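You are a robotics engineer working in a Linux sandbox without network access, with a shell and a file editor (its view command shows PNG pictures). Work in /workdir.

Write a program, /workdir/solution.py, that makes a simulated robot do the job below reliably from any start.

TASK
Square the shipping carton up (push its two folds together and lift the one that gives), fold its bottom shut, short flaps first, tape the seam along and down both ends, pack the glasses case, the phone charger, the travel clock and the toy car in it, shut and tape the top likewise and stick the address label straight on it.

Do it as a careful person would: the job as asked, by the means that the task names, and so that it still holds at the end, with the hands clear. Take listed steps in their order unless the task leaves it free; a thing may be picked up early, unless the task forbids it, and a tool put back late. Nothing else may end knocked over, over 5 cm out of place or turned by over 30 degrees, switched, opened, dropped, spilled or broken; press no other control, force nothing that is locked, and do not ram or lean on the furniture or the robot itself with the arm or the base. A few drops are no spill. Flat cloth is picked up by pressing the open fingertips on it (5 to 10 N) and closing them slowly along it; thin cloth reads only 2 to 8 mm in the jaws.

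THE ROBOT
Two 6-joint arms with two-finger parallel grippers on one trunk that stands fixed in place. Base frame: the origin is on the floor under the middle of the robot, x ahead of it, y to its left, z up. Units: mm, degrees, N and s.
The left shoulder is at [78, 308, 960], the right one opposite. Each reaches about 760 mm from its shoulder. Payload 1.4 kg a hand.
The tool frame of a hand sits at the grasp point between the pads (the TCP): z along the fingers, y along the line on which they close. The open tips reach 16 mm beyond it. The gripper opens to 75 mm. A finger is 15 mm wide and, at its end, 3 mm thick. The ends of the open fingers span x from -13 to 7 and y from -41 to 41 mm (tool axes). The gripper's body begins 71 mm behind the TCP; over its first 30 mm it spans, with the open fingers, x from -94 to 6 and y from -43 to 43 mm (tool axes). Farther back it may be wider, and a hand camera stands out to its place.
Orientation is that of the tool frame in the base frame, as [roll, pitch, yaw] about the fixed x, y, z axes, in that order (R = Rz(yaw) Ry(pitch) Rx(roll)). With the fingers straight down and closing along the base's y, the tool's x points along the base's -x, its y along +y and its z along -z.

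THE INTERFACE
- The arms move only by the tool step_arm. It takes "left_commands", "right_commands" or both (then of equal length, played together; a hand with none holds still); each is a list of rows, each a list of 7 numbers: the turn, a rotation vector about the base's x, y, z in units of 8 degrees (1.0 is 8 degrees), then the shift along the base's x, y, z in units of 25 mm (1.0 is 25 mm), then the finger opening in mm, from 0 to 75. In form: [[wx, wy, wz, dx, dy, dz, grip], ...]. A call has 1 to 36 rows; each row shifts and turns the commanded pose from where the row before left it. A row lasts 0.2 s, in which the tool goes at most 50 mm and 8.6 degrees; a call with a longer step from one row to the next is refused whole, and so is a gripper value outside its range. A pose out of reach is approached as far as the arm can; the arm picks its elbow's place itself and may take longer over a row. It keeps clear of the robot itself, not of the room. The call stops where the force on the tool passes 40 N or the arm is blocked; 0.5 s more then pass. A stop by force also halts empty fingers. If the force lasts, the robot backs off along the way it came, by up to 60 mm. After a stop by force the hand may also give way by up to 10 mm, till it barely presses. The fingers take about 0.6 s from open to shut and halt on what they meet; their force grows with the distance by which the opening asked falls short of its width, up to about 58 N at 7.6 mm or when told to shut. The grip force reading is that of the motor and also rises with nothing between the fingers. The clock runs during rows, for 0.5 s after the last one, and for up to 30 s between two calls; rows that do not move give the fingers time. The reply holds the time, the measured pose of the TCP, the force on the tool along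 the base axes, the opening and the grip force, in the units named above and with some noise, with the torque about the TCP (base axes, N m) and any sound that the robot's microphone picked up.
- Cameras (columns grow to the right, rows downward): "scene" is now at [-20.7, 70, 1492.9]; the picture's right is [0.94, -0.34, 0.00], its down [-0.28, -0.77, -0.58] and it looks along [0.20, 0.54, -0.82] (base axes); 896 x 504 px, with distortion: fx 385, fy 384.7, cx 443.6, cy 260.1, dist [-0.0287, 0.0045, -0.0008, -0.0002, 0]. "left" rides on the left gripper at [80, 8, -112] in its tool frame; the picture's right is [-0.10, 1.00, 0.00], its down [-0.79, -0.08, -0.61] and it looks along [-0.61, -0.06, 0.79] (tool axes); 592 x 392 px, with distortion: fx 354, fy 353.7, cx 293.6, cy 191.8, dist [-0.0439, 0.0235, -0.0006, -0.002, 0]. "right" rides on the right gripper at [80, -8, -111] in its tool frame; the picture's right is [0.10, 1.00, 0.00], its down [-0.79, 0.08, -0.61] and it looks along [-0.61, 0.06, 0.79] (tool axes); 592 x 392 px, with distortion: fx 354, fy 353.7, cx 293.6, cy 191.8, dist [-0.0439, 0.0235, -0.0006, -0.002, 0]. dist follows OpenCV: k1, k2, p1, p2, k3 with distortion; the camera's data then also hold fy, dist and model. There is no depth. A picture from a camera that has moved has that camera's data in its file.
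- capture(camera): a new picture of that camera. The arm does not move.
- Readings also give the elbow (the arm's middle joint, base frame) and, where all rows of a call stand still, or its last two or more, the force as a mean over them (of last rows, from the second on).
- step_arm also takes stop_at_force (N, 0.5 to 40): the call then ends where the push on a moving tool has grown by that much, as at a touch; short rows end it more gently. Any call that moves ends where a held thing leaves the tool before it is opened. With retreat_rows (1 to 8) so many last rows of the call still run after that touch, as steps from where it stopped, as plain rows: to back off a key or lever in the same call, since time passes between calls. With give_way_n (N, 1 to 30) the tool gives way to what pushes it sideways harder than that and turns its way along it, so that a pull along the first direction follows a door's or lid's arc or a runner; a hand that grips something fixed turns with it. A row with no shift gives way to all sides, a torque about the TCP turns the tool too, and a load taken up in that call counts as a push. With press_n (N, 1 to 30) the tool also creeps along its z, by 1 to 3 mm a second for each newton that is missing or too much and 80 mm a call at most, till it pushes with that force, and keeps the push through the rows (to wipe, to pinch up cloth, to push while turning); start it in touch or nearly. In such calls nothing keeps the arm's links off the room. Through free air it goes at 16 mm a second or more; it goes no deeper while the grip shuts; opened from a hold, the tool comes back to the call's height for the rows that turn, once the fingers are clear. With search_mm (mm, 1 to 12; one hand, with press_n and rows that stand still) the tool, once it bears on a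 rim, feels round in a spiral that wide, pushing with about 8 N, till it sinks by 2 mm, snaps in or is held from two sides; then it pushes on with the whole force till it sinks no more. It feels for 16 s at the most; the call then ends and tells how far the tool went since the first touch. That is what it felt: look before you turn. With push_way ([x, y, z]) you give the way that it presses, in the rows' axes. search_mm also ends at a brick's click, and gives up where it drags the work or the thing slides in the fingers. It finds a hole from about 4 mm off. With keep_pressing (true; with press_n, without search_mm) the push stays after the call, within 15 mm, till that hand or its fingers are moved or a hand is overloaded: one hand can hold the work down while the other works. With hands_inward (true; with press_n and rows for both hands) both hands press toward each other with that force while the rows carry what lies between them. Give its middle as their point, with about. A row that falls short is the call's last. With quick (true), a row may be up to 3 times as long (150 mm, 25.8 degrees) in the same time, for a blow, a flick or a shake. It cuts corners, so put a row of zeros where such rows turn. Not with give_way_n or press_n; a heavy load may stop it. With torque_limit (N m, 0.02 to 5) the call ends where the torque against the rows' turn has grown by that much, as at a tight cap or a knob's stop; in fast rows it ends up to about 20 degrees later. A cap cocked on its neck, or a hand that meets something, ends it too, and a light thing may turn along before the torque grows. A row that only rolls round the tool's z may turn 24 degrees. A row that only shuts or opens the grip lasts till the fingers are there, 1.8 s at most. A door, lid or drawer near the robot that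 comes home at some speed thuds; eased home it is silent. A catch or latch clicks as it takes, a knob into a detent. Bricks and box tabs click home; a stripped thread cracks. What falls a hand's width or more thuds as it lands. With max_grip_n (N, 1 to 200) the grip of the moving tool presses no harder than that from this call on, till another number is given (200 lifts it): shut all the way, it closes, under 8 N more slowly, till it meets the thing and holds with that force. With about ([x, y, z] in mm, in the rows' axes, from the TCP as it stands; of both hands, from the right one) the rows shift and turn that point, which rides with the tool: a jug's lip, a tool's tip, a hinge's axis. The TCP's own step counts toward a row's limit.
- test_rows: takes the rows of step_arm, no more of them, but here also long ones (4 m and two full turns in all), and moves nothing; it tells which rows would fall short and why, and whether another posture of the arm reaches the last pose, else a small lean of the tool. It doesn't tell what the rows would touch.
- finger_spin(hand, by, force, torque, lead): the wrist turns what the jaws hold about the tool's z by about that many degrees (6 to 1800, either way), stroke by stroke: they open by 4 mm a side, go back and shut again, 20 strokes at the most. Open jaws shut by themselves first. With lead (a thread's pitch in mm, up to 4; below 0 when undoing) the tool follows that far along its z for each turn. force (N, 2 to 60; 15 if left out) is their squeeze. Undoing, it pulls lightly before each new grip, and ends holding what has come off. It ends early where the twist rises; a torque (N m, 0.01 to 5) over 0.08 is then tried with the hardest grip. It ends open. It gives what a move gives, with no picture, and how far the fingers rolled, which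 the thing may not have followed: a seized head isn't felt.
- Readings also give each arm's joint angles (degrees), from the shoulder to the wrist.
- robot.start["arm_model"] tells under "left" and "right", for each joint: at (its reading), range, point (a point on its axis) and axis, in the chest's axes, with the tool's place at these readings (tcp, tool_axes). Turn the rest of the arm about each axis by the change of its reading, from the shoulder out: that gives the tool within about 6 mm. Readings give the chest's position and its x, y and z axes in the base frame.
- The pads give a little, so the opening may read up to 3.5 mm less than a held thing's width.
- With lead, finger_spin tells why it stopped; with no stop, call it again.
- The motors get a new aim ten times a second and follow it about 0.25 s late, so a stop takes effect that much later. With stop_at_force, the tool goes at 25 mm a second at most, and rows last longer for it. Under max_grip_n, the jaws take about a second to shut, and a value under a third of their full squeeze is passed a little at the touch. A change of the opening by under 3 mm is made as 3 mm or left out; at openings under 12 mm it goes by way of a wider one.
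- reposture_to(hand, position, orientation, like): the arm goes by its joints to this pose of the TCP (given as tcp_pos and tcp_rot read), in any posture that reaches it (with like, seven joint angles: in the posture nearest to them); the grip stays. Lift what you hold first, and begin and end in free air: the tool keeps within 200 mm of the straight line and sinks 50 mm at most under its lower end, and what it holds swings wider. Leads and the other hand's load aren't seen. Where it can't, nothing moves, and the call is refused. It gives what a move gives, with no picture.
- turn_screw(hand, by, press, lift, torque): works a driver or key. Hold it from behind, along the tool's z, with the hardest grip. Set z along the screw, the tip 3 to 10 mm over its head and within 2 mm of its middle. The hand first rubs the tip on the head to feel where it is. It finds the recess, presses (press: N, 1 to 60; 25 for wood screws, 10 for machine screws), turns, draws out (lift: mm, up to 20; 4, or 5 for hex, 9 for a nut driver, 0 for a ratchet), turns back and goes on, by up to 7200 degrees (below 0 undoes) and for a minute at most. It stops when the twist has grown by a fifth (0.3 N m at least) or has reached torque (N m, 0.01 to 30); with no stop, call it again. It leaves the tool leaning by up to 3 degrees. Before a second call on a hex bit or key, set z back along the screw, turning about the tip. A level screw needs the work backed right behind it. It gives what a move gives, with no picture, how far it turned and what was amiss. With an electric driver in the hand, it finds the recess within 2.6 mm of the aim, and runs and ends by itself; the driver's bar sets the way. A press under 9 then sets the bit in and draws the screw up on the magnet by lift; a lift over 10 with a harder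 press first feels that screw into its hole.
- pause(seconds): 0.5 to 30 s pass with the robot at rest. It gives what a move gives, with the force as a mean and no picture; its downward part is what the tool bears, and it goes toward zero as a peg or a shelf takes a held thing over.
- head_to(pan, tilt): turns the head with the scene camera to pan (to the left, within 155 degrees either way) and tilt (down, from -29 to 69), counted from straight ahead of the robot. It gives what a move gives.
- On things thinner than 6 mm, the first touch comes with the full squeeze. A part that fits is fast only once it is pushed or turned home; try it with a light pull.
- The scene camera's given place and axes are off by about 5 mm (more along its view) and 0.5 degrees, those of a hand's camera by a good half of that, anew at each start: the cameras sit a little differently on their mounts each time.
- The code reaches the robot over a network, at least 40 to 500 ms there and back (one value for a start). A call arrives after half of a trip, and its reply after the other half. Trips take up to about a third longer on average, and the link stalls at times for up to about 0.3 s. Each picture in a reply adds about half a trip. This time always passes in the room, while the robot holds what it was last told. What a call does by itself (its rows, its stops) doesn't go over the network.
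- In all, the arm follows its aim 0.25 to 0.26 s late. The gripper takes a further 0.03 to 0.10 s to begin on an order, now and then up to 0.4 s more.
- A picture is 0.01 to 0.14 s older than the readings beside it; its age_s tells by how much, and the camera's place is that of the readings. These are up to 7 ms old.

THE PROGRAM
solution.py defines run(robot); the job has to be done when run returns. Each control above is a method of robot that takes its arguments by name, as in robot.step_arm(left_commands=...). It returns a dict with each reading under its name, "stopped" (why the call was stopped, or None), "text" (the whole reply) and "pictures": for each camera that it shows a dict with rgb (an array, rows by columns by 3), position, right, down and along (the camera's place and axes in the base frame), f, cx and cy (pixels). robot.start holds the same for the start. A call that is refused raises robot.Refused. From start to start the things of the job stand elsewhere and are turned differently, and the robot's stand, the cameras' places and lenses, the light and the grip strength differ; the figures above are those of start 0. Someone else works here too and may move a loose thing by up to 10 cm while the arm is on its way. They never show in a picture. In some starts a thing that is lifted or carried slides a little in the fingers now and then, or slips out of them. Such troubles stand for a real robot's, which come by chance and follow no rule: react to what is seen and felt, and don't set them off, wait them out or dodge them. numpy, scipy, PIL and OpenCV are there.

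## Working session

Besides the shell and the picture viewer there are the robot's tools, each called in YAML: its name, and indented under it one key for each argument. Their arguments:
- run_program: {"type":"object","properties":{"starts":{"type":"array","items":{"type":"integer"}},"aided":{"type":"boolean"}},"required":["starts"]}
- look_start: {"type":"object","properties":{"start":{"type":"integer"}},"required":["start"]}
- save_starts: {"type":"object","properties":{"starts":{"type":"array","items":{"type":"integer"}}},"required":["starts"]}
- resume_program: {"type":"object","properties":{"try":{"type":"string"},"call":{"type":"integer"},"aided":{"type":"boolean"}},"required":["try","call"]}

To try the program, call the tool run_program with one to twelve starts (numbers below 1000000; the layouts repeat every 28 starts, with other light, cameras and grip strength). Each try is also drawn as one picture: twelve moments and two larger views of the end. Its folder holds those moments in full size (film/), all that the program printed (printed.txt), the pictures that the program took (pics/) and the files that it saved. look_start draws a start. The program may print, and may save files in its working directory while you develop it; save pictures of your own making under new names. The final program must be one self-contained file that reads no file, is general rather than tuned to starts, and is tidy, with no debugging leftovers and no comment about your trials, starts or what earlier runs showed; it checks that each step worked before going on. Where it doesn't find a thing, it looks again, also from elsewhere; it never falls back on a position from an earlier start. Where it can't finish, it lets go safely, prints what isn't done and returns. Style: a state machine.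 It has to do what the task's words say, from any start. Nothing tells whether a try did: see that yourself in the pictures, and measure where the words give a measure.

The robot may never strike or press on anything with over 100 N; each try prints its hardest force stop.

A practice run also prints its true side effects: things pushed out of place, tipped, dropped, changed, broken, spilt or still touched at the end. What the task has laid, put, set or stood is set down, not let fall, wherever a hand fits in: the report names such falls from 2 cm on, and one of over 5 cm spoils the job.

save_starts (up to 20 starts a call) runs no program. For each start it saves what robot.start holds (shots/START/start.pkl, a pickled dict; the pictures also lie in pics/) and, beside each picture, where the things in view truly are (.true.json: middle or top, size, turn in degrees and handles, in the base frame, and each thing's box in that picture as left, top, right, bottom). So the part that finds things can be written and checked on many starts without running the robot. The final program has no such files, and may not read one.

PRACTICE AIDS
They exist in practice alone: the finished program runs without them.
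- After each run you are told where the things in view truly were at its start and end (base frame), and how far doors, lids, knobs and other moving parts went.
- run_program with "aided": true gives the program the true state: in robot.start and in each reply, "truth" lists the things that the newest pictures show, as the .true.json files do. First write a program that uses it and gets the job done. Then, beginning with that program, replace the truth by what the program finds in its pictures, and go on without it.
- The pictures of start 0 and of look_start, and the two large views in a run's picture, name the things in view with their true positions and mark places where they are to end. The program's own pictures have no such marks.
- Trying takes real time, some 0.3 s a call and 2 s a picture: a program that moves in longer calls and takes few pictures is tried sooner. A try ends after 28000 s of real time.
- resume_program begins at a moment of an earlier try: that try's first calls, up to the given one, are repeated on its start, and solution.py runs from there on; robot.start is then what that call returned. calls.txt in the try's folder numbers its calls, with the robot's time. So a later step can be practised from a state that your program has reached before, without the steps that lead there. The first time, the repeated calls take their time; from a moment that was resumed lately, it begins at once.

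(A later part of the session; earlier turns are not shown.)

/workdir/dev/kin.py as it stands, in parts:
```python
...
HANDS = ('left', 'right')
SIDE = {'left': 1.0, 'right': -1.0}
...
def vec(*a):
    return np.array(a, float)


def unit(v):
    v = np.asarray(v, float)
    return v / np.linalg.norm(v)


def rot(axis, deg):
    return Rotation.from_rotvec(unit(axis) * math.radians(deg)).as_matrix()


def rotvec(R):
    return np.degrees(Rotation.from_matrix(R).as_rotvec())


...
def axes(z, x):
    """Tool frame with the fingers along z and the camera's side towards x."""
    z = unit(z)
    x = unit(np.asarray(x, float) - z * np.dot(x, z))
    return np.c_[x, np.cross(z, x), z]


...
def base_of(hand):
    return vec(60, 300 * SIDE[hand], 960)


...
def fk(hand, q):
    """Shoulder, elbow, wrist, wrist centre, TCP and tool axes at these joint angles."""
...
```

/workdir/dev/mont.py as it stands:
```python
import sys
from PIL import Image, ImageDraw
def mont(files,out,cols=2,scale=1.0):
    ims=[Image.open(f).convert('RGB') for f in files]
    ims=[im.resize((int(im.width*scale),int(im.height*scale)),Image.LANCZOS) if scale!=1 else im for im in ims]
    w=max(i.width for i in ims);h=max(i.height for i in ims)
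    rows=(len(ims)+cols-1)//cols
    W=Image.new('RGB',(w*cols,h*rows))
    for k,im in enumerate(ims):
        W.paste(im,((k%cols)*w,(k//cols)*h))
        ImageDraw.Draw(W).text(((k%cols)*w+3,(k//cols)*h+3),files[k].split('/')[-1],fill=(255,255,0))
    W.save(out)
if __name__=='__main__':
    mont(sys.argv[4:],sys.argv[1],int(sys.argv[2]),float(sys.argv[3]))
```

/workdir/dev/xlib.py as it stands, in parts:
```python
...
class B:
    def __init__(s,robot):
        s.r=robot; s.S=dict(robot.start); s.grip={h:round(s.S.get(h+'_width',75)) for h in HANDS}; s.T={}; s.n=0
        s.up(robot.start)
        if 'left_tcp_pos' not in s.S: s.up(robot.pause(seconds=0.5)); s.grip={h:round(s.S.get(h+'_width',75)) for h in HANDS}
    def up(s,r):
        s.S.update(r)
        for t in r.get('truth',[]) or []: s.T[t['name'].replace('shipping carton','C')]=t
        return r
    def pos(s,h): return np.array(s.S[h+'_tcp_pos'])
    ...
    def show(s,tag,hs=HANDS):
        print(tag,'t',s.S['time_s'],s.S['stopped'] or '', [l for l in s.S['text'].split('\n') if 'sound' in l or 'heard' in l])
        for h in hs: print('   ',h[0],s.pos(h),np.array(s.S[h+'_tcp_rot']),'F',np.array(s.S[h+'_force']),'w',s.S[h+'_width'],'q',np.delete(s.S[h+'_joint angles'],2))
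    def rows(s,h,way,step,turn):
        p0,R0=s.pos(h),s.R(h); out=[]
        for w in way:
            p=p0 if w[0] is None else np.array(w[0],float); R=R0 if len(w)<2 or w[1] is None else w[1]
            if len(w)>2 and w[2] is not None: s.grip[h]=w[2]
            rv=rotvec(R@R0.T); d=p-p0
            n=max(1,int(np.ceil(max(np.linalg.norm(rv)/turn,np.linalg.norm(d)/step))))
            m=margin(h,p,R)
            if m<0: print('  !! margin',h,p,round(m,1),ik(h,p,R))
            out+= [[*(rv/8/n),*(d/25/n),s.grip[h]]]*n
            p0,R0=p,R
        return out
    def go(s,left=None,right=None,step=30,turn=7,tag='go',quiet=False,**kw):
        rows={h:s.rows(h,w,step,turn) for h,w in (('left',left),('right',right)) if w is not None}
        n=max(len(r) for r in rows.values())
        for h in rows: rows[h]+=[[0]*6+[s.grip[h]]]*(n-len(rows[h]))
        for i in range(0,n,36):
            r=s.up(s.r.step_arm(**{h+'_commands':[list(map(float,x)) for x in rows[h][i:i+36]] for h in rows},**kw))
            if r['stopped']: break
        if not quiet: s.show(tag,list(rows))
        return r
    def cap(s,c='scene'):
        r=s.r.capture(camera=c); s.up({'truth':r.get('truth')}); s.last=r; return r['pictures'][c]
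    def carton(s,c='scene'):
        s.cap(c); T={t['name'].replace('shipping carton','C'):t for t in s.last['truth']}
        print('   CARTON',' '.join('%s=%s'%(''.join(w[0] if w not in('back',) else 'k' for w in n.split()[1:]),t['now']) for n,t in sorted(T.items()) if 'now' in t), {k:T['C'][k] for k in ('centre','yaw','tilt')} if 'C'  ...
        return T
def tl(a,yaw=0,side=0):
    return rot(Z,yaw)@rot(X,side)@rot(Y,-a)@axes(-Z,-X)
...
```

View /workdir/pics/m.png

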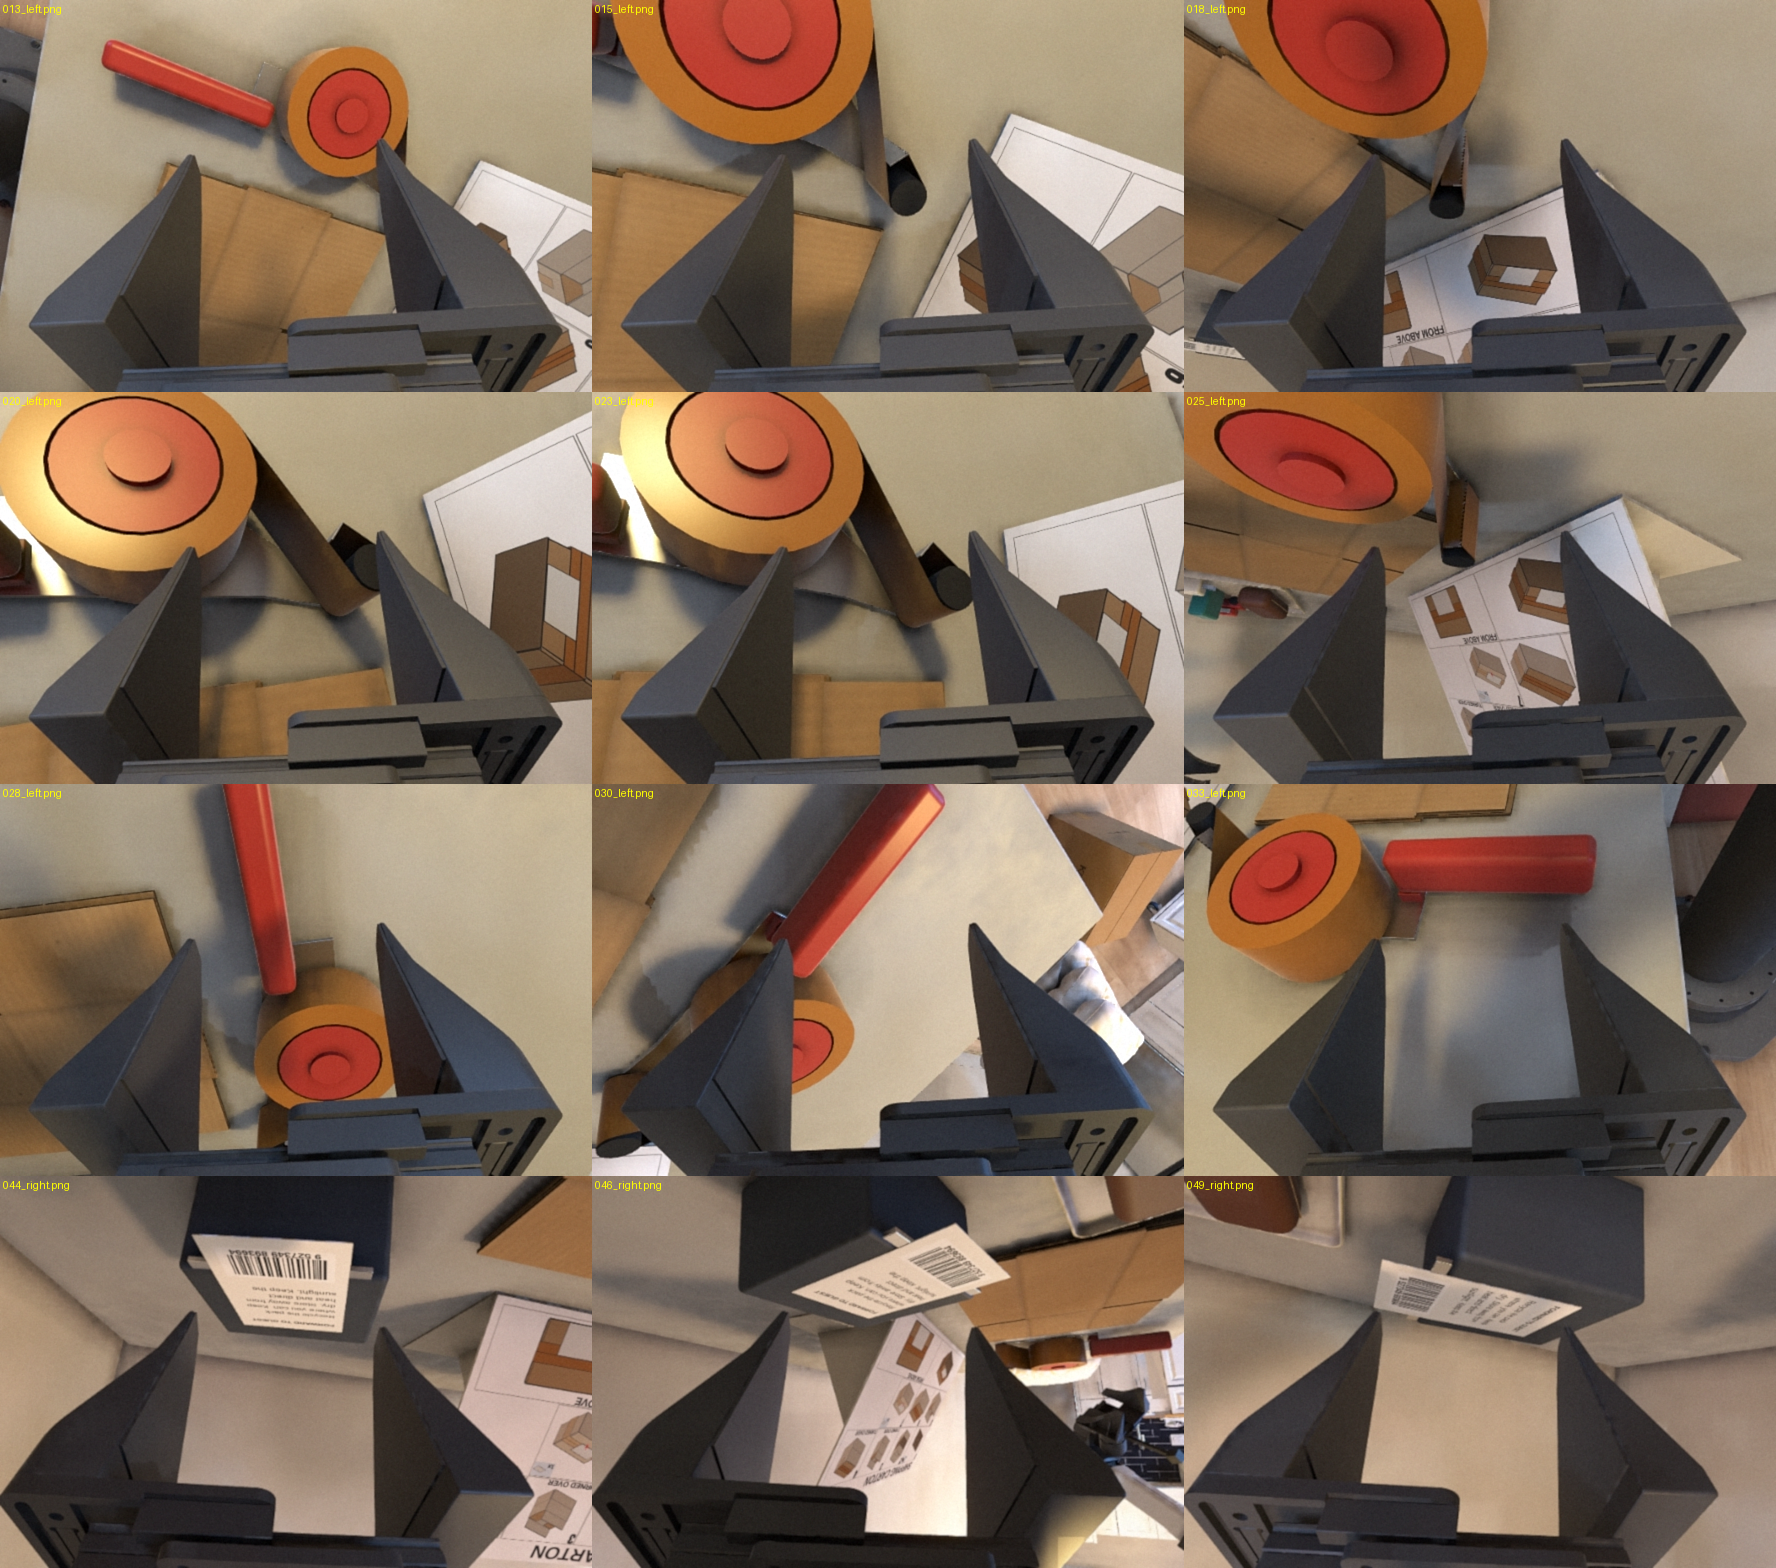

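```bash
cd /workdir
cat > solution.py <<'EOF'
import sys; sys.path.insert(0,'/workdir/dev')
from xlib import *
def park(h):
    s=SIDE[h]; r=fk(h,[-40*s*s if h=='left' else -40,-15,112,83,90,0]); return r[4],r[5]
def run(robot):
    b=B(robot)
    L,R=park('left'),park('right')
    mid=lambda h,P:(base_of(h)*vec(1,1,0)+vec(230,0,1000),tl(0))
    b.go(left=[mid('left',L),L],right=[mid('right',R),R],quiet=True)
    p=b.cap()
    d={'pic':p,'truth':b.last['truth']}
    b.up(robot.head_to(pan=0 if b.S['head pan, tilt'][0]<40 else 40,tilt=60))
    d['pic2']=b.cap(); d['truth2']=b.last['truth']; d['S']={k:v for k,v in b.S.items() if k!='pictures'}
    pickle.dump(d,open('survey.pkl','wb'))
    p0=b.pos('left')
    if abs(robot.start['left_tcp_pos'][0]-272.7)<.1:
        for i in range(20): b.up(robot.step_arm(left_commands=[[0,0,0,0.04,0,0,75]]))
        print(b.pos('left')-p0)
EOF
python3 -c "
import sys; sys.path.insert(0,'.')
from solution import *
print(park('left'),park('right'))"
```

```text
(array([ 181.1,  401.6, 1004.3]), array([[-0.8, -0.6,  0. ],
       [-0.6,  0.8,  0. ],
       [-0. ,  0. , -1. ]])) (array([ 181.1, -401.6, 1004.3]), array([[-0.8,  0.6,  0. ],
       [ 0.6,  0.8, -0. ],
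       [-0. ,  0. , -1. ]]))
```

run_program:
  starts: [10]
  aided: true

```text
start 10: the program ran to its end; ended at 26 s after 24 calls; force stops 0; side effects: none; picture: runs/005_start10/film.png
truly, at the start (base frame, mm): glasses case middle [438.0, -317.0, 762.0], turned -81.0 degrees; shipping carton inside top [457.0, 83.0, 818.0], turned -96.0 degrees; phone charger middle [338.0, -251.0, 758.0], turned -87.0 degrees; travel clock middle [344.0, -327.0, 772.0], turned -78.0 degrees; toy car middle [354.0, -404.0, 763.0], turned -80.0 degrees; address label middle [580.0, -325.0, 815.0], turned -82.0 degrees; lost property tray middle [392.0, -323.0, 747.0], turned -83.0 degrees; shipping carton back bottom flap middle [398.0, -61.0, 751.0], turned to 0.0 degrees (shut 90.0, open 0.0); shipping carton front bottom flap middle [413.0, 88.0, 742.0], turned to 0.0 degrees (shut 90.0, open 0.0); shipping carton left bottom flap middle [421.0, 122.0, 748.0], turned to 0.0 degrees (shut 90.0, open 0.0); shipping carton right bottom flap middle [398.0, -97.0, 744.0], turned to -0.0 degrees (shut 90.0, open 0.0); shipping carton right wall middle [482.0, -106.0, 744.0], turned to 2.0 degrees (shut 90.0, open 0.0); shipping carton back wall middle [486.0, -71.0, 751.0], turned to 178.0 degrees (shut 90.0, open 0.0); shipping carton left wall middle [505.0, 114.0, 748.0], turned to 2.0 degrees (shut 90.0, open 0.0); label feeder middle [606.0, -322.0, 777.0], turned -82.0 degrees; shipping carton right top flap middle [567.0, -114.0, 744.0], turned to -0.0 degrees (shut 90.0, open 0.0)
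truly, at the end (base frame, mm): glasses case middle [438.0, -317.0, 762.0], turned -81.0 degrees; shipping carton inside top [457.0, 83.0, 818.0], turned -96.0 degrees; phone charger middle [338.0, -251.0, 758.0], turned -87.0 degrees; travel clock middle [344.0, -327.0, 772.0], turned -78.0 degrees; toy car middle [354.0, -404.0, 763.0], turned -80.0 degrees; address label middle [580.0, -325.0, 815.0], turned -82.0 degrees; lost property tray middle [392.0, -323.0, 747.0], turned -83.0 degrees; red tape gun middle [485.0, 282.0, 769.0], turned -5.0 degrees; shipping carton left bottom flap middle [421.0, 122.0, 748.0], turned to 0.0 degrees (shut 90.0, open 0.0); shipping carton right bottom flap middle [398.0, -97.0, 744.0], turned to -0.0 degrees (shut 90.0, open 0.0)
truly, parts that move: shipping carton back bottom flap turns from 90 (shut) to 0 (open) degrees: 0 at the start, 0 to 0 on the way, 0 at the end; shipping carton front bottom flap turns from 90 (shut) to 0 (open) degrees: 0 at the start, 0 to 0 on the way, 0 at the end; shipping carton left bottom flap turns from 90 (shut) to 0 (open) degrees: 0 at the start, 0 to 0 on the way, 0 at the end; shipping carton right bottom flap turns from 90 (shut) to 0 (open) degrees: -0 at the start, -0 to -0 on the way, -0 at the end; shipping carton right wall turns from 90 (shut) to 0 (open) degrees: 2 at the start, 2 to 2 on the way, 2 at the end; shipping carton back wall turns from 90 (shut) to 0 (open) degrees: 178 at the start, 178 to 178 on the way, 178 at the end; shipping carton left wall turns from 90 (shut) to 0 (open) degrees: 2 at the start, 2 to 2 on the way, 2 at the end; shipping carton right top flap turns from 90 (shut) to 0 (open) degrees: -0 at the start, -0 to -0 on the way, -0 at the end
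[13.  -2.6 -2.3]
```

run_program:
  starts: [0,13,15,22]
  aided: true

```text
start 0: the program ran to its end; ended at 5 s after 4 calls; force stops 0; side effects: none; picture: runs/006_start0/film.png
truly, at the start (base frame, mm): glasses case middle [431.0, 255.0, 762.0], turned -33.0 degrees; shipping carton inside top [51.0, 463.0, 818.0], turned -35.0 degrees; phone charger middle [315.0, 227.0, 758.0], turned -39.0 degrees; travel clock middle [375.0, 180.0, 772.0], turned -30.0 degrees; toy car middle [438.0, 135.0, 763.0], turned -32.0 degrees; address label middle [499.0, 394.0, 815.0], turned -35.0 degrees; shipping carton back top flap middle [251.0, 485.0, 751.0], turned to 0.0 degrees (shut 90.0, open 0.0); shipping carton right wall middle [228.0, 392.0, 744.0], turned to 2.0 degrees (shut 90.0, open 0.0); shipping carton back wall middle [199.0, 413.0, 751.0], turned to 178.0 degrees (shut 90.0, open 0.0); label feeder middle [514.0, 416.0, 777.0], turned -35.0 degrees; shipping carton right bottom flap middle [179.0, 323.0, 744.0], turned to -0.0 degrees (shut 90.0, open 0.0); shipping carton back bottom flap middle [148.0, 341.0, 751.0], turned to 0.0 degrees (shut 90.0, open 0.0); lost property tray middle [404.0, 218.0, 747.0], turned -35.0 degrees; carton leaflet middle [341.0, 723.0, 873.0], turned -35.0 degrees; shipping carton left top flap middle [98.0, 589.0, 748.0], turned to 0.0 degrees (shut 90.0, open 0.0); shipping carton left wall middle [49.0, 520.0, 748.0], turned to 2.0 degrees (shut 90.0, open 0.0)
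truly, at the end (base frame, mm): glasses case middle [431.0, 255.0, 762.0], turned -33.0 degrees; phone charger middle [315.0, 227.0, 758.0], turned -39.0 degrees; travel clock middle [375.0, 180.0, 772.0], turned -30.0 degrees; toy car middle [438.0, 135.0, 763.0], turned -32.0 degrees; address label middle [499.0, 394.0, 815.0], turned -35.0 degrees; shipping carton back wall middle [199.0, 413.0, 751.0], turned to 178.0 degrees (shut 90.0, open 0.0); shipping carton right wall middle [228.0, 392.0, 744.0], turned to 2.0 degrees (shut 90.0, open 0.0); shipping carton back bottom flap middle [148.0, 341.0, 751.0], turned to 0.0 degrees (shut 90.0, open 0.0); shipping carton right bottom flap middle [179.0, 323.0, 744.0], turned to -0.0 degrees (shut 90.0, open 0.0); shipping carton back top flap middle [251.0, 485.0, 751.0], turned to 0.0 degrees (shut 90.0, open 0.0); shipping carton left wall middle [49.0, 520.0, 748.0], turned to 2.0 degrees (shut 90.0, open 0.0); shipping carton front top flap middle [129.0, 572.0, 742.0], turned to 0.0 degrees (shut 90.0, open 0.0); shipping carton left bottom flap middle [-1.0, 451.0, 748.0], turned to 0.0 degrees (shut 90.0, open 0.0); shipping carton left top flap middle [98.0, 589.0, 748.0], turned to 0.0 degrees (shut 90.0, open 0.0); lost property tray middle [404.0, 218.0, 747.0], turned -35.0 degrees; label feeder middle [514.0, 416.0, 777.0], turned -35.0 degrees
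truly, parts that move: shipping carton back top flap turns from 90 (shut) to 0 (open) degrees: 0 at the start, 0 to 0 on the way, 0 at the end; shipping carton right wall turns from 90 (shut) to 0 (open) degrees: 2 at the start, 2 to 2 on the way, 2 at the end; shipping carton back wall turns from 90 (shut) to 0 (open) degrees: 178 at the start, 178 to 178 on the way, 178 at the end; shipping carton right bottom flap turns from 90 (shut) to 0 (open) degrees: -0 at the start, -0 to -0 on the way, -0 at the end; shipping carton back bottom flap turns from 90 (shut) to 0 (open) degrees: 0 at the start, 0 to 0 on the way, 0 at the end; shipping carton left top flap turns from 90 (shut) to 0 (open) degrees: 0 at the start, 0 to 0 on the way, 0 at the end; shipping carton left wall turns from 90 (shut) to 0 (open) degrees: 2 at the start, 2 to 2 on the way, 2 at the end; shipping carton left bottom flap turns from 90 (shut) to 0 (open) degrees: 0 at the start, 0 to 0 on the way, 0 at the end

start 13: the program ran to its end; ended at 6 s after 4 calls; force stops 0; side effects: none; picture: runs/006_start13/film.png
truly, at the start (base frame, mm): glasses case middle [209.0, -406.0, 762.0], turned 87.0 degrees; shipping carton inside top [389.0, 117.0, 818.0], turned -126.0 degrees; phone charger middle [293.0, -491.0, 758.0], turned 81.0 degrees; travel clock middle [303.0, -416.0, 772.0], turned 90.0 degrees; toy car middle [309.0, -338.0, 763.0], turned 88.0 degrees; address label middle [490.0, -402.0, 815.0], turned -94.0 degrees; shipping carton back bottom flap middle [265.0, 22.0, 751.0], turned to 0.0 degrees (shut 90.0, open 0.0); shipping carton back wall middle [337.0, -30.0, 751.0], turned to 178.0 degrees (shut 90.0, open 0.0); lost property tray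 middle [255.0, -410.0, 747.0], turned 85.0 degrees; shipping carton front bottom flap middle [354.0, 143.0, 742.0], turned to 0.0 degrees (shut 90.0, open 0.0); shipping carton left bottom flap middle [378.0, 170.0, 748.0], turned to 0.0 degrees (shut 90.0, open 0.0); shipping carton back top flap middle [409.0, -82.0, 751.0], turned to 0.0 degrees (shut 90.0, open 0.0); shipping carton left wall middle [446.0, 119.0, 748.0], turned to 2.0 degrees (shut 90.0, open 0.0); shipping carton right top flap middle [385.0, -108.0, 744.0], turned to -0.0 degrees (shut 90.0, open 0.0); shipping carton front top flap middle [497.0, 39.0, 742.0], turned to 0.0 degrees (shut 90.0, open 0.0); shipping carton left top flap middle [515.0, 69.0, 748.0], turned to 0.0 degrees (shut 90.0, open 0.0)
truly, at the end (base frame, mm): glasses case middle [209.0, -406.0, 762.0], turned 87.0 degrees; shipping carton inside top [389.0, 117.0, 818.0], turned -126.0 degrees; phone charger middle [293.0, -491.0, 758.0], turned 81.0 degrees; travel clock middle [303.0, -416.0, 772.0], turned 90.0 degrees; toy car middle [309.0, -338.0, 763.0], turned 88.0 degrees; address label middle [490.0, -402.0, 815.0], turned -94.0 degrees; lost property tray middle [255.0, -410.0, 747.0], turned 85.0 degrees; shipping carton left bottom flap middle [378.0, 170.0, 748.0], turned to 0.0 degrees (shut 90.0, open 0.0); label feeder middle [516.0, -404.0, 777.0], turned -94.0 degrees; shipping carton front bottom flap middle [354.0, 143.0, 742.0], turned to 0.0 degrees (shut 90.0, open 0.0); red tape gun middle [522.0, 316.0, 769.0], turned -11.0 degrees; shipping carton right top flap middle [385.0, -108.0, 744.0], turned to -0.0 degrees (shut 90.0, open 0.0)
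truly, parts that move: shipping carton back bottom flap turns from 90 (shut) to 0 (open) degrees: 0 at the start, 0 to 0 on the way, 0 at the end; shipping carton back wall turns from 90 (shut) to 0 (open) degrees: 178 at the start, 178 to 178 on the way, 178 at the end; shipping carton front bottom flap turns from 90 (shut) to 0 (open) degrees: 0 at the start, 0 to 0 on the way, 0 at the end; shipping carton left bottom flap turns from 90 (shut) to 0 (open) degrees: 0 at the start, 0 to 0 on the way, 0 at the end; shipping carton back top flap turns from 90 (shut) to 0 (open) degrees: 0 at the start, 0 to 0 on the way, 0 at the end; shipping carton left wall turns from 90 (shut) to 0 (open) degrees: 2 at the start, 2 to 2 on the way, 2 at the end; shipping carton right top flap turns from 90 (shut) to 0 (open) degrees: -0 at the start, -0 to -0 on the way, -0 at the end; shipping carton front top flap turns from 90 (shut) to 0 (open) degrees: 0 at the start, 0 to 0 on the way, 0 at the end

start 15: the program ran to its end; ended at 6 s after 4 calls; force stops 0; side effects: none; picture: runs/006_start15/film.png
truly, at the start (base frame, mm): shipping carton middle [429.0, 206.0, 742.0], turned 14.0 degrees; glasses case middle [446.0, -167.0, 762.0], turned 96.0 degrees; shipping carton inside top [440.0, 163.0, 818.0], turned 14.0 degrees; phone charger middle [541.0, -239.0, 758.0], turned 90.0 degrees; travel clock middle [540.0, -163.0, 772.0], turned 99.0 degrees; toy car middle [535.0, -86.0, 763.0], turned 97.0 degrees; address label middle [714.0, -111.0, 815.0], turned -48.0 degrees; lost property tray middle [492.0, -164.0, 747.0], turned 94.0 degrees; shipping carton left bottom flap middle [415.0, 115.0, 748.0], turned to 0.0 degrees (shut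 90.0, open 0.0); shipping carton left wall middle [395.0, 198.0, 748.0], turned to 2.0 degrees (shut 90.0, open 0.0); shipping carton front bottom flap middle [450.0, 120.0, 742.0], turned to 0.0 degrees (shut 90.0, open 0.0); shipping carton left top flap middle [375.0, 280.0, 748.0], turned to 0.0 degrees (shut 90.0, open 0.0); shipping carton front top flap middle [408.0, 292.0, 742.0], turned to 0.0 degrees (shut 90.0, open 0.0); shipping carton back bottom flap middle [596.0, 155.0, 751.0], turned to 0.0 degrees (shut 90.0, open 0.0); shipping carton back wall middle [575.0, 242.0, 751.0], turned to 178.0 degrees (shut 90.0, open 0.0)
truly, at the end (base frame, mm): shipping carton middle [429.0, 206.0, 742.0], turned 14.0 degrees; glasses case middle [446.0, -167.0, 762.0], turned 96.0 degrees; shipping carton inside top [440.0, 163.0, 818.0], turned 14.0 degrees; phone charger middle [541.0, -239.0, 758.0], turned 90.0 degrees; travel clock middle [540.0, -163.0, 772.0], turned 99.0 degrees; toy car middle [535.0, -86.0, 763.0], turned 97.0 degrees; address label middle [714.0, -111.0, 815.0], turned -48.0 degrees; shipping carton left top flap middle [375.0, 280.0, 748.0], turned to 0.0 degrees (shut 90.0, open 0.0); shipping carton front top flap middle [408.0, 292.0, 742.0], turned to 0.0 degrees (shut 90.0, open 0.0); shipping carton left wall middle [395.0, 198.0, 748.0], turned to 2.0 degrees (shut 90.0, open 0.0); red tape gun middle [462.0, 453.0, 769.0], turned 16.0 degrees; lost property tray middle [492.0, -164.0, 747.0], turned 94.0 degrees; shipping carton left bottom flap middle [415.0, 115.0, 748.0], turned to 0.0 degrees (shut 90.0, open 0.0); shipping carton back top flap middle [554.0, 328.0, 751.0], turned to 0.0 degrees (shut 90.0, open 0.0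)
truly, parts that move: shipping carton left bottom flap turns from 90 (shut) to 0 (open) degrees: 0 at the start, 0 to 0 on the way, 0 at the end; shipping carton left wall turns from 90 (shut) to 0 (open) degrees: 2 at the start, 2 to 2 on the way, 2 at the end; shipping carton front bottom flap turns from 90 (shut) to 0 (open) degrees: 0 at the start, 0 to 0 on the way, 0 at the end; shipping carton left top flap turns from 90 (shut) to 0 (open) degrees: 0 at the start, 0 to 0 on the way, 0 at the end; shipping carton front top flap turns from 90 (shut) to 0 (open) degrees: 0 at the start, 0 to 0 on the way, 0 at the end; shipping carton back bottom flap turns from 90 (shut) to 0 (open) degrees: 0 at the start, 0 to 0 on the way, 0 at the end; shipping carton back wall turns from 90 (shut) to 0 (open) degrees: 178 at the start, 178 to 178 on the way, 178 at the end; shipping carton back top flap turns from 90 (shut) to 0 (open) degrees: 0 at the start, 0 to 0 on the way, 0 at the end

start 22: the program ran to its end; ended at 6 s after 4 calls; force stops 0; side effects: none; picture: runs/006_start22/film.png
truly, at the start (base frame, mm): shipping carton middle [383.0, -57.0, 742.0], turned -102.0 degrees; glasses case middle [277.0, -572.0, 762.0], turned -120.0 degrees; shipping carton inside top [339.0, -48.0, 818.0], turned -102.0 degrees; phone charger middle [241.0, -458.0, 758.0], turned -126.0 degrees; travel clock middle [198.0, -520.0, 772.0], turned -117.0 degrees; toy car middle [157.0, -586.0, 763.0], turned -119.0 degrees; address label middle [446.0, -522.0, 815.0], turned -99.0 degrees; shipping carton left bottom flap middle [307.0, -6.0, 748.0], turned to 0.0 degrees (shut 90.0, open 0.0); shipping carton front bottom flap middle [296.0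, -39.0, 742.0], turned to 0.0 degrees (shut 90.0, open 0.0); lost property tray middle [238.0, -547.0, 747.0], turned -122.0 degrees; shipping carton left wall middle [390.0, -23.0, 748.0], turned to 2.0 degrees (shut 90.0, open 0.0); shipping carton back bottom flap middle [266.0, -186.0, 751.0], turned to 0.0 degrees (shut 90.0, open 0.0); shipping carton back wall middle [352.0, -204.0, 751.0], turned to 178.0 degrees (shut 90.0, open 0.0); shipping carton right bottom flap middle [262.0, -221.0, 744.0], turned to -0.0 degrees (shut 90.0, open 0.0); shipping carton left top flap middle [473.0, -40.0, 748.0], turned to 0.0 degrees (shut 90.0, open 0.0); shipping carton front top flap middle [470.0, -75.0, 742.0], turned to 0.0 degrees (shut 90.0, open 0.0)
truly, at the end (base frame, mm): shipping carton middle [383.0, -57.0, 742.0], turned -102.0 degrees; glasses case middle [277.0, -572.0, 762.0], turned -120.0 degrees; shipping carton inside top [339.0, -48.0, 818.0], turned -102.0 degrees; phone charger middle [241.0, -458.0, 758.0], turned -126.0 degrees; travel clock middle [198.0, -520.0, 772.0], turned -117.0 degrees; toy car middle [157.0, -586.0, 763.0], turned -119.0 degrees; address label middle [446.0, -522.0, 815.0], turned -99.0 degrees; lost property tray middle [238.0, -547.0, 747.0], turned -122.0 degrees; shipping carton right bottom flap middle [262.0, -221.0, 744.0], turned to -0.0 degrees (shut 90.0, open 0.0); shipping carton back bottom flap middle [266.0, -186.0, 751.0], turned to 0.0 degrees (shut 90.0, open 0.0); shipping carton right wall middle [345.0, -239.0, 744.0], turned to 2.0 degrees (shut 90.0, open 0.0); shipping carton back wall middle [352.0, -204.0, 751.0], turned to 178.0 degrees (shut 90.0, open 0.0); label feeder middle [472.0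, -526.0, 777.0], turned -99.0 degrees; shipping carton right top flap middle [429.0, -256.0, 744.0], turned to -0.0 degrees (shut 90.0, open 0.0); shipping carton back top flap middle [439.0, -222.0, 751.0], turned to 0.0 degrees (shut 90.0, open 0.0); red tape gun middle [474.0, 213.0, 769.0], turned -5.0 degrees
truly, parts that move: shipping carton left bottom flap turns from 90 (shut) to 0 (open) degrees: 0 at the start, 0 to 0 on the way, 0 at the end; shipping carton front bottom flap turns from 90 (shut) to 0 (open) degrees: 0 at the start, 0 to 0 on the way, 0 at the end; shipping carton left wall turns from 90 (shut) to 0 (open) degrees: 2 at the start, 2 to 2 on the way, 2 at the end; shipping carton back bottom flap turns from 90 (shut) to 0 (open) degrees: 0 at the start, 0 to 0 on the way, 0 at the end; shipping carton back wall turns from 90 (shut) to 0 (open) degrees: 178 at the start, 178 to 178 on the way, 178 at the end; shipping carton right bottom flap turns from 90 (shut) to 0 (open) degrees: -0 at the start, -0 to -0 on the way, -0 at the end; shipping carton left top flap turns from 90 (shut) to 0 (open) degrees: 0 at the start, 0 to 0 on the way, 0 at the end; shipping carton front top flap turns from 90 (shut) to 0 (open) degrees: 0 at the start, 0 to 0 on the way, 0 at the end
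```

```bash
cd /workdir; ls runs; python3 -c "
import pickle
d=pickle.load(open('runs/005_start10/survey.pkl','rb'))
print([t['name'] for t in d['truth']]); print([t['name'] for t in d['truth2']])"
```

```text
003_start10
004_start10
005_start10
006_start0
006_start13
006_start15
006_start22
['glasses case', 'shipping carton inside', 'phone charger', 'travel clock', 'toy car', 'address label', 'lost property tray', 'red tape gun', 'shipping carton left bottom flap', 'shipping carton right bottom flap']
['glasses case', 'shipping carton inside', 'phone charger', 'travel clock', 'toy car', 'address label', 'lost property tray', 'red tape gun', 'shipping carton left bottom flap', 'shipping carton right bottom flap']
```

```bash
cd /workdir; cat > dev/cam.py <<'EOF'
import numpy as np, cv2, json
class Cam:
    def __init__(s,pic):
        s.rgb=pic.get('rgb'); s.p=np.array(pic['position'],float)
        R=np.c_[pic['right'],pic['down'],pic['along']].astype(float); u,_,v=np.linalg.svd(R); s.R=u@v
        s.K=np.array([[pic['f'],0,pic['cx']],[0,pic.get('fy',pic['f']),pic['cy']],[0,0,1.0]]); s.d=np.array(pic.get('dist',[0]*5),float)
    def project(s,P):
        P=np.asarray(P,float); c=(P-s.p)@s.R; z=np.maximum(c[...,2],1); x,y=c[...,0]/z,c[...,1]/z
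        r2=np.minimum(x*x+y*y,3); k1,k2,p1,p2,k3=s.d; g=1+r2*(k1+r2*(k2+r2*k3))
        return np.stack([s.K[0,0]*(x*g+2*p1*x*y+p2*(r2+2*x*x))+s.K[0,2], s.K[1,1]*(y*g+p1*(r2+2*y*y)+2*p2*x*y)+s.K[1,2]],-1)
    def rays(s,uv):
        uv=np.asarray(uv,float); n=cv2.undistortPoints(uv.reshape(-1,1,2),s.K,s.d).reshape(uv.shape)
        return np.concatenate([n,np.ones(n.shape[:-1]+(1,))],-1)@s.R.T
    def at(s,uv,z):
        r=s.rays(uv); return s.p+r*((z-s.p[2])/r[...,2])[...,None]
    def ortho(s,x0,x1,y0,y1,z,res=2.0):
        xs=np.arange(x1,x0,-res); ys=np.arange(y1,y0,-res)
        P=np.stack(np.broadcast_arrays(xs[:,None],ys[None,:],z),-1); uv=s.project(P).astype(np.float32)
        return cv2.remap(s.rgb,uv[...,0],uv[...,1],cv2.INTER_CUBIC)
def load(png):
    d=json.load(open(png.replace('.png','.json'))); d['rgb']=cv2.imread(png)[...,::-1].copy(); return Cam(d)
EOF
python3 - <<'EOF'
import sys; sys.path.insert(0,'dev')
from cam import *
import pickle,glob
ims=[]
for f in ['005_start10','006_start0','006_start13','006_start15','006_start22']:
    d=pickle.load(open(f'runs/{f}/survey.pkl','rb'))
    im=Cam(d['pic2']).ortho(-200,1000,-800,800,740,2.5).copy()
    for x in range(-200,1001,200): cv2.line(im,(0,int((1000-x)/2.5)),(640,int((1000-x)/2.5)),(0,255,255),1); cv2.putText(im,str(x),(2,int((1000-x)/2.5)-2),0,.4,(0,255,255))
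    for y in range(-800,801,200): cv2.line(im,(int((800-y)/2.5),0),(int((800-y)/2.5),480),(0,255,255),1); cv2.putText(im,str(y),(int((800-y)/2.5)+2,12),0,.4,(0,255,255))
    ims.append(im)
ims.append(cv2.resize(d['pic2']['rgb'],(640,360))); ims[-1]=np.pad(ims[-1],((0,120),(0,0),(0,0)))
cv2.imwrite('pics/m.png',np.vstack([np.hstack(ims[:3]),np.hstack(ims[3:])])[...,::-1])
EOF
```

```text
(no output)
```

View /workdir/pics/m.png

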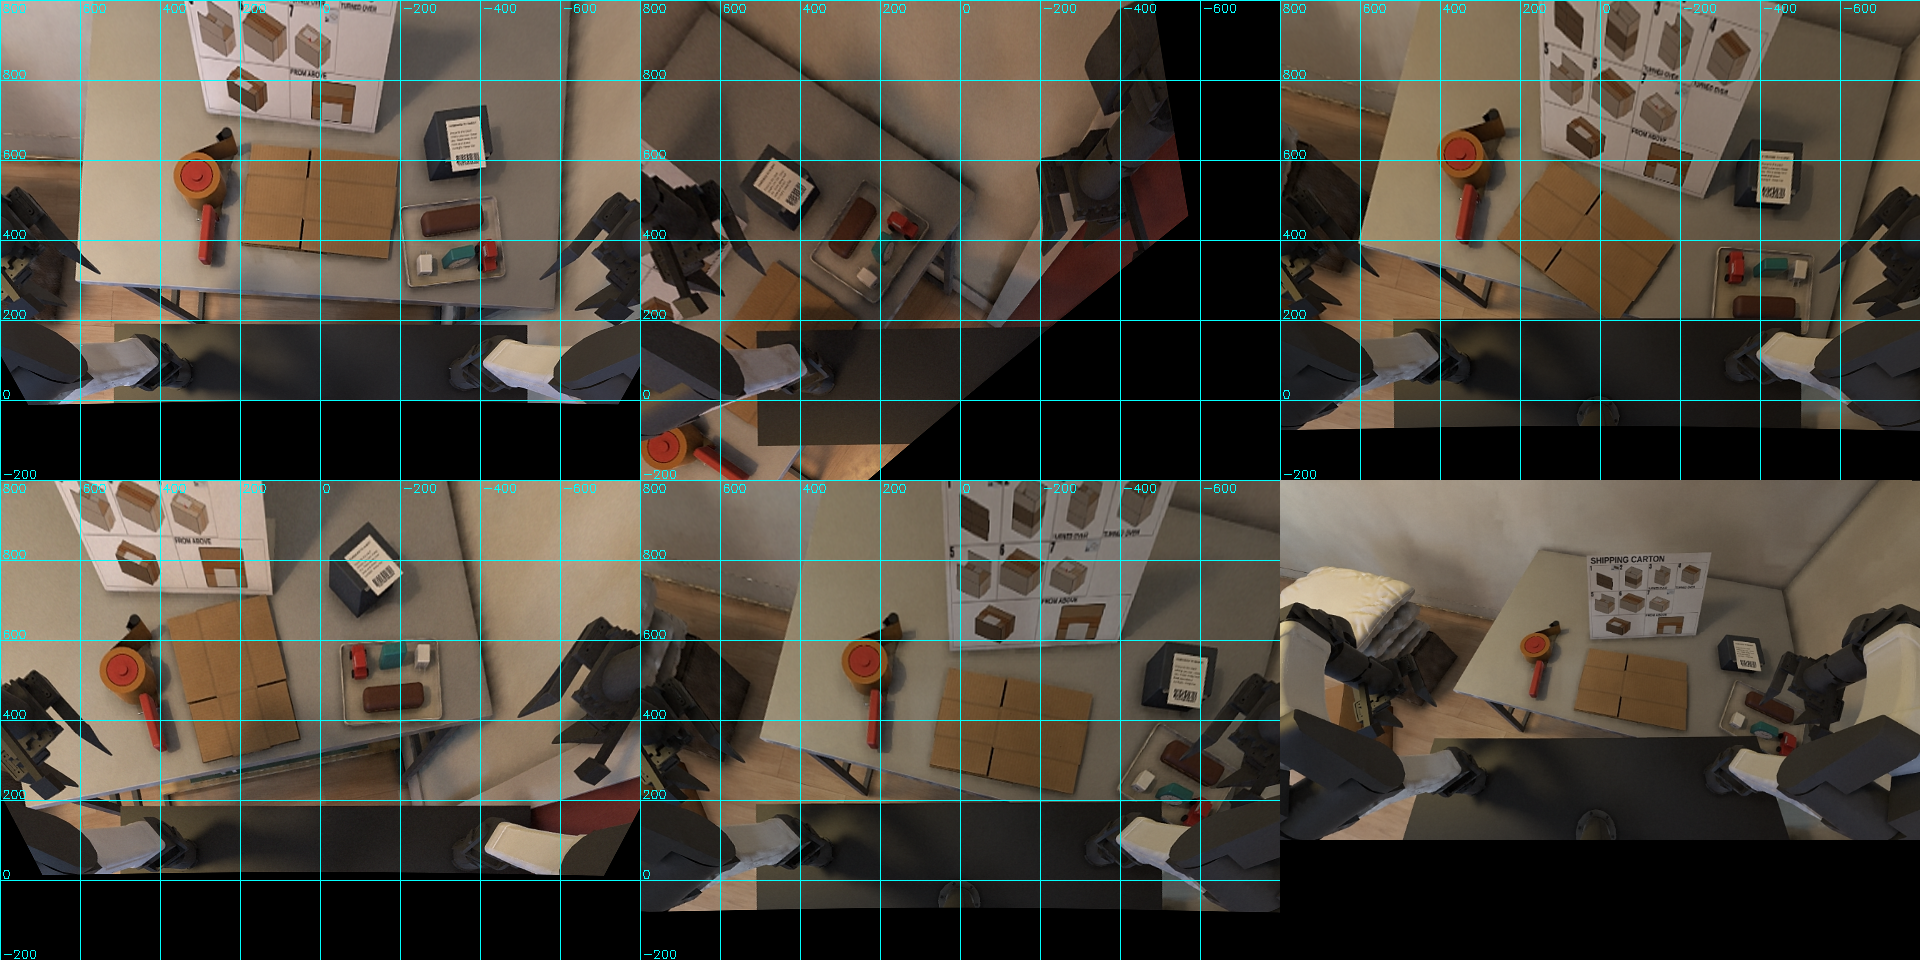

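```bash
cd /workdir
python3 - <<'EOF'
s=open('dev/xlib.py').read()
s=s.replace("s.T={}; s.n=0","s.T={}; s.n=0; s.log=open('log.txt','w')")
s=s.replace("s.grip={h:round(s.S.get(h+'_width',75)) for h in HANDS}\n    def up","s.grip={h:round(s.S.get(h+'_width',75)) for h in HANDS}\n        s.cmd={h:(s.pos(h),s.R(h)) for h in HANDS}\n    def say(s,*a): print(*a,file=s.log,flush=True)\n    def sync(s,hs=HANDS):\n        for h in hs: s.cmd[h]=(s.pos(h),s.R(h))\n    def up")
s=s.replace("p0,R0=s.pos(h),s.R(h); out=[]","p0,R0=s.cmd[h]; out=[]")
s=s.replace("            p0,R0=p,R\n        return out","            p0,R0=p,R\n        s.cmd[h]=(p0,R0)\n        return out")
s=s.replace("        if not quiet: s.show(tag,list(rows))","        if not quiet: s.show(tag,list(rows))\n        if r['stopped'] or 'press_n' in kw or 'give_way_n' in kw: s.sync(list(rows))")
s=s.replace("        print(tag,'t'","        s.say(tag,'t'").replace("for h in hs: print('   ',h[0],s.pos(h),np.array(s.S[h+'_tcp_rot'])","for h in hs: s.say('   ',h[0],s.pos(h),'e',s.pos(h)-s.cmd[h][0],rotvec(s.R(h)@s.cmd[h][1].T)")
s=s.replace("print('  !! margin'","s.say('  !! margin'").replace("print('   CARTON'","s.say('   CARTON'")
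s=s.replace("[l for l in s.S['text'].split('\\n') if 'sound' in l or 'heard' in l]","*[l for l in s.S['text'].split('\\n') if not l.startswith(('left','right','time_s','chest','head p'))]")
s+='''
def park(h):
    r=fk(h,[-40,-15,112,83,90,0]); return r[4],r[5]
def lean(d,a):
    """fingers point down and towards horizontal direction d by a degrees; camera behind"""
    d=unit(d); a=np.radians(a); return axes(d*np.sin(a)-Z*np.cos(a),-d*np.cos(a)-Z*np.sin(a))
def tip(p,R,off=(0,0,16)): return np.array(p,float)-R@np.array(off,float)
'''
open('dev/xlib.py','w').write(s)
EOF
cat > solution.py <<'EOF'
import sys; sys.path.insert(0,'/workdir/dev')
from xlib import *
def run(robot):
    b=B(robot)
    C=vec(459,247,740); u=rot(Z,-89)@X; v=rot(Z,-89)@Y
    RL,RR=lean(u,20),lean(-u,30)
    pl=C-u*135; pr=C+u*285
    b.go(left=[(tip(pl+Z*150,RL),RL,60),(tip(pl+Z*25,RL),RL)],right=[(tip(pr+Z*150,RR),RR,60),(tip(pr+Z*25,RR),RR)])
    b.cap('left');b.cap('right');b.cap()
    b.go(left=[(tip(pl-Z*20,RL),RL)],stop_at_force=5,step=4,tag='touchL')
    b.go(right=[(tip(pr-Z*20,RR),RR)],stop_at_force=5,step=4,tag='touchR')
    b.cap('left');b.cap('right')
    for i in range(5):
        b.go(left=[(b.cmd['left'][0]-Z*2,),(None,),(None,),(None,)],right=[(b.cmd['right'][0]-Z*2,),(None,),(None,),(None,)],tag='down')
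        b.say(b.S['left_mean force'],b.S['right_mean force'])
    b.go(left=[(b.cmd['left'][0]+Z*10,)],right=[(b.cmd['right'][0]+Z*10,)],tag='up')
    for i in range(4):
        b.go(left=[(b.cmd['left'][0]+u*8,)],right=[(b.cmd['right'][0]-u*8,)],step=3,tag='in')
        b.carton()
    b.cap('left');b.cap('right')
    p0=b.cmd['right'][0]
    for th in (5,10,20,35,50,70,90,110):
        t=np.radians(th); b.go(right=[(p0+Z*150*np.sin(t)-u*150*(1-np.cos(t)),)],step=5,tag='lift %d'%th)
        b.carton()
    b.go(right=[(b.cmd['right'][0]+u*150,)],step=10)
    b.carton()
    b.go(left=[(b.cmd['left'][0]-u*30+Z*10,),(b.cmd['left'][0]-u*30+Z*200,)],step=10)
    b.carton()
    robot.pause(seconds=10)
    b.carton()
EOF
cat > dev/last.sh <<'EOF'
ls -d /workdir/runs/* | tail -1
EOF
```

```text
(no output)
```

run_program:
  starts: [21]
  aided: true

```text
start 21: the program ran to its end; ended at 69 s after 46 calls; force stops 0; side effects: none; picture: runs/007_start21/film.png
truly, at the start (base frame, mm): shipping carton middle [459.0, 247.0, 742.0], turned -89.0 degrees; glasses case middle [469.0, -222.0, 762.0], turned 93.0 degrees; shipping carton inside top [415.0, 246.0, 818.0], turned -89.0 degrees; phone charger middle [561.0, -297.0, 758.0], turned 87.0 degrees; travel clock middle [563.0, -221.0, 772.0], turned 96.0 degrees; toy car middle [561.0, -143.0, 763.0], turned 94.0 degrees; address label middle [703.0, -145.0, 815.0], turned -53.0 degrees; shipping carton front bottom flap middle [370.0, 245.0, 742.0], turned to 0.0 degrees (shut 90.0, open 0.0); shipping carton left bottom flap middle [373.0, 280.0, 748.0], turned to 0.0 degrees (shut 90.0, open 0.0); shipping carton back bottom flap middle [374.0, 95.0, 751.0], turned to 0.0 degrees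 (shut 90.0, open 0.0); shipping carton left wall middle [458.0, 282.0, 748.0], turned to 2.0 degrees (shut 90.0, open 0.0); shipping carton right bottom flap middle [379.0, 60.0, 744.0], turned to -0.0 degrees (shut 90.0, open 0.0); shipping carton back wall middle [463.0, 97.0, 751.0], turned to 178.0 degrees (shut 90.0, open 0.0); shipping carton right wall middle [464.0, 62.0, 744.0], turned to 2.0 degrees (shut 90.0, open 0.0); shipping carton left top flap middle [543.0, 285.0, 748.0], turned to 0.0 degrees (shut 90.0, open 0.0); shipping carton front top flap middle [548.0, 250.0, 742.0], turned to 0.0 degrees (shut 90.0, open 0.0)
truly, at the end (base frame, mm): shipping carton middle [461.0, 240.0, 742.0], turned -90.0 degrees; glasses case middle [469.0, -222.0, 762.0], turned 93.0 degrees; shipping carton inside top [416.0, 241.0, 818.0], turned -90.0 degrees; phone charger middle [561.0, -297.0, 758.0], turned 87.0 degrees; travel clock middle [563.0, -221.0, 772.0], turned 96.0 degrees; toy car middle [561.0, -143.0, 763.0], turned 94.0 degrees; address label middle [703.0, -145.0, 815.0], turned -53.0 degrees; shipping carton right wall middle [459.0, 55.0, 744.0], turned to 2.0 degrees (shut 90.0, open 0.0); shipping carton right top flap middle [544.0, 55.0, 744.0], turned to -0.0 degrees (shut 90.0, open 0.0); shipping carton back wall middle [460.0, 90.0, 751.0], turned to 178.0 degrees (shut 90.0, open 0.0); shipping carton right bottom flap middle [374.0, 56.0, 744.0], turned to -0.0 degrees (shut 90.0, open 0.0); shipping carton back top flap middle [548.0, 90.0, 751.0], turned to 0.0 degrees (shut 90.0, open 0.0); shipping carton back bottom flap middle [371.0, 91.0, 751.0], turned to 0.0 degrees (shut 90.0, open 0.0); shipping carton left wall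 middle [461.0, 275.0, 748.0], turned to 2.0 degrees (shut 90.0, open 0.0); lost property tray middle [515.0, -220.0, 747.0], turned 91.0 degrees; red tape gun middle [429.0, 513.0, 769.0], turned 22.0 degrees
truly, parts that move: shipping carton front bottom flap turns from 90 (shut) to 0 (open) degrees: 0 at the start, 0 to 0 on the way, 0 at the end; shipping carton left bottom flap turns from 90 (shut) to 0 (open) degrees: 0 at the start, 0 to 0 on the way, 0 at the end; shipping carton back bottom flap turns from 90 (shut) to 0 (open) degrees: 0 at the start, 0 to 0 on the way, 0 at the end; shipping carton left wall turns from 90 (shut) to 0 (open) degrees: 2 at the start, 2 to 2 on the way, 2 at the end; shipping carton right bottom flap turns from 90 (shut) to 0 (open) degrees: -0 at the start, -0 to -0 on the way, -0 at the end; shipping carton back wall turns from 90 (shut) to 0 (open) degrees: 178 at the start, 178 to 178 on the way, 178 at the end; shipping carton right wall turns from 90 (shut) to 0 (open) degrees: 2 at the start, 2 to 2 on the way, 2 at the end; shipping carton left top flap turns from 90 (shut) to 0 (open) degrees: 0 at the start, 0 to 0 on the way, 0 at the end
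```

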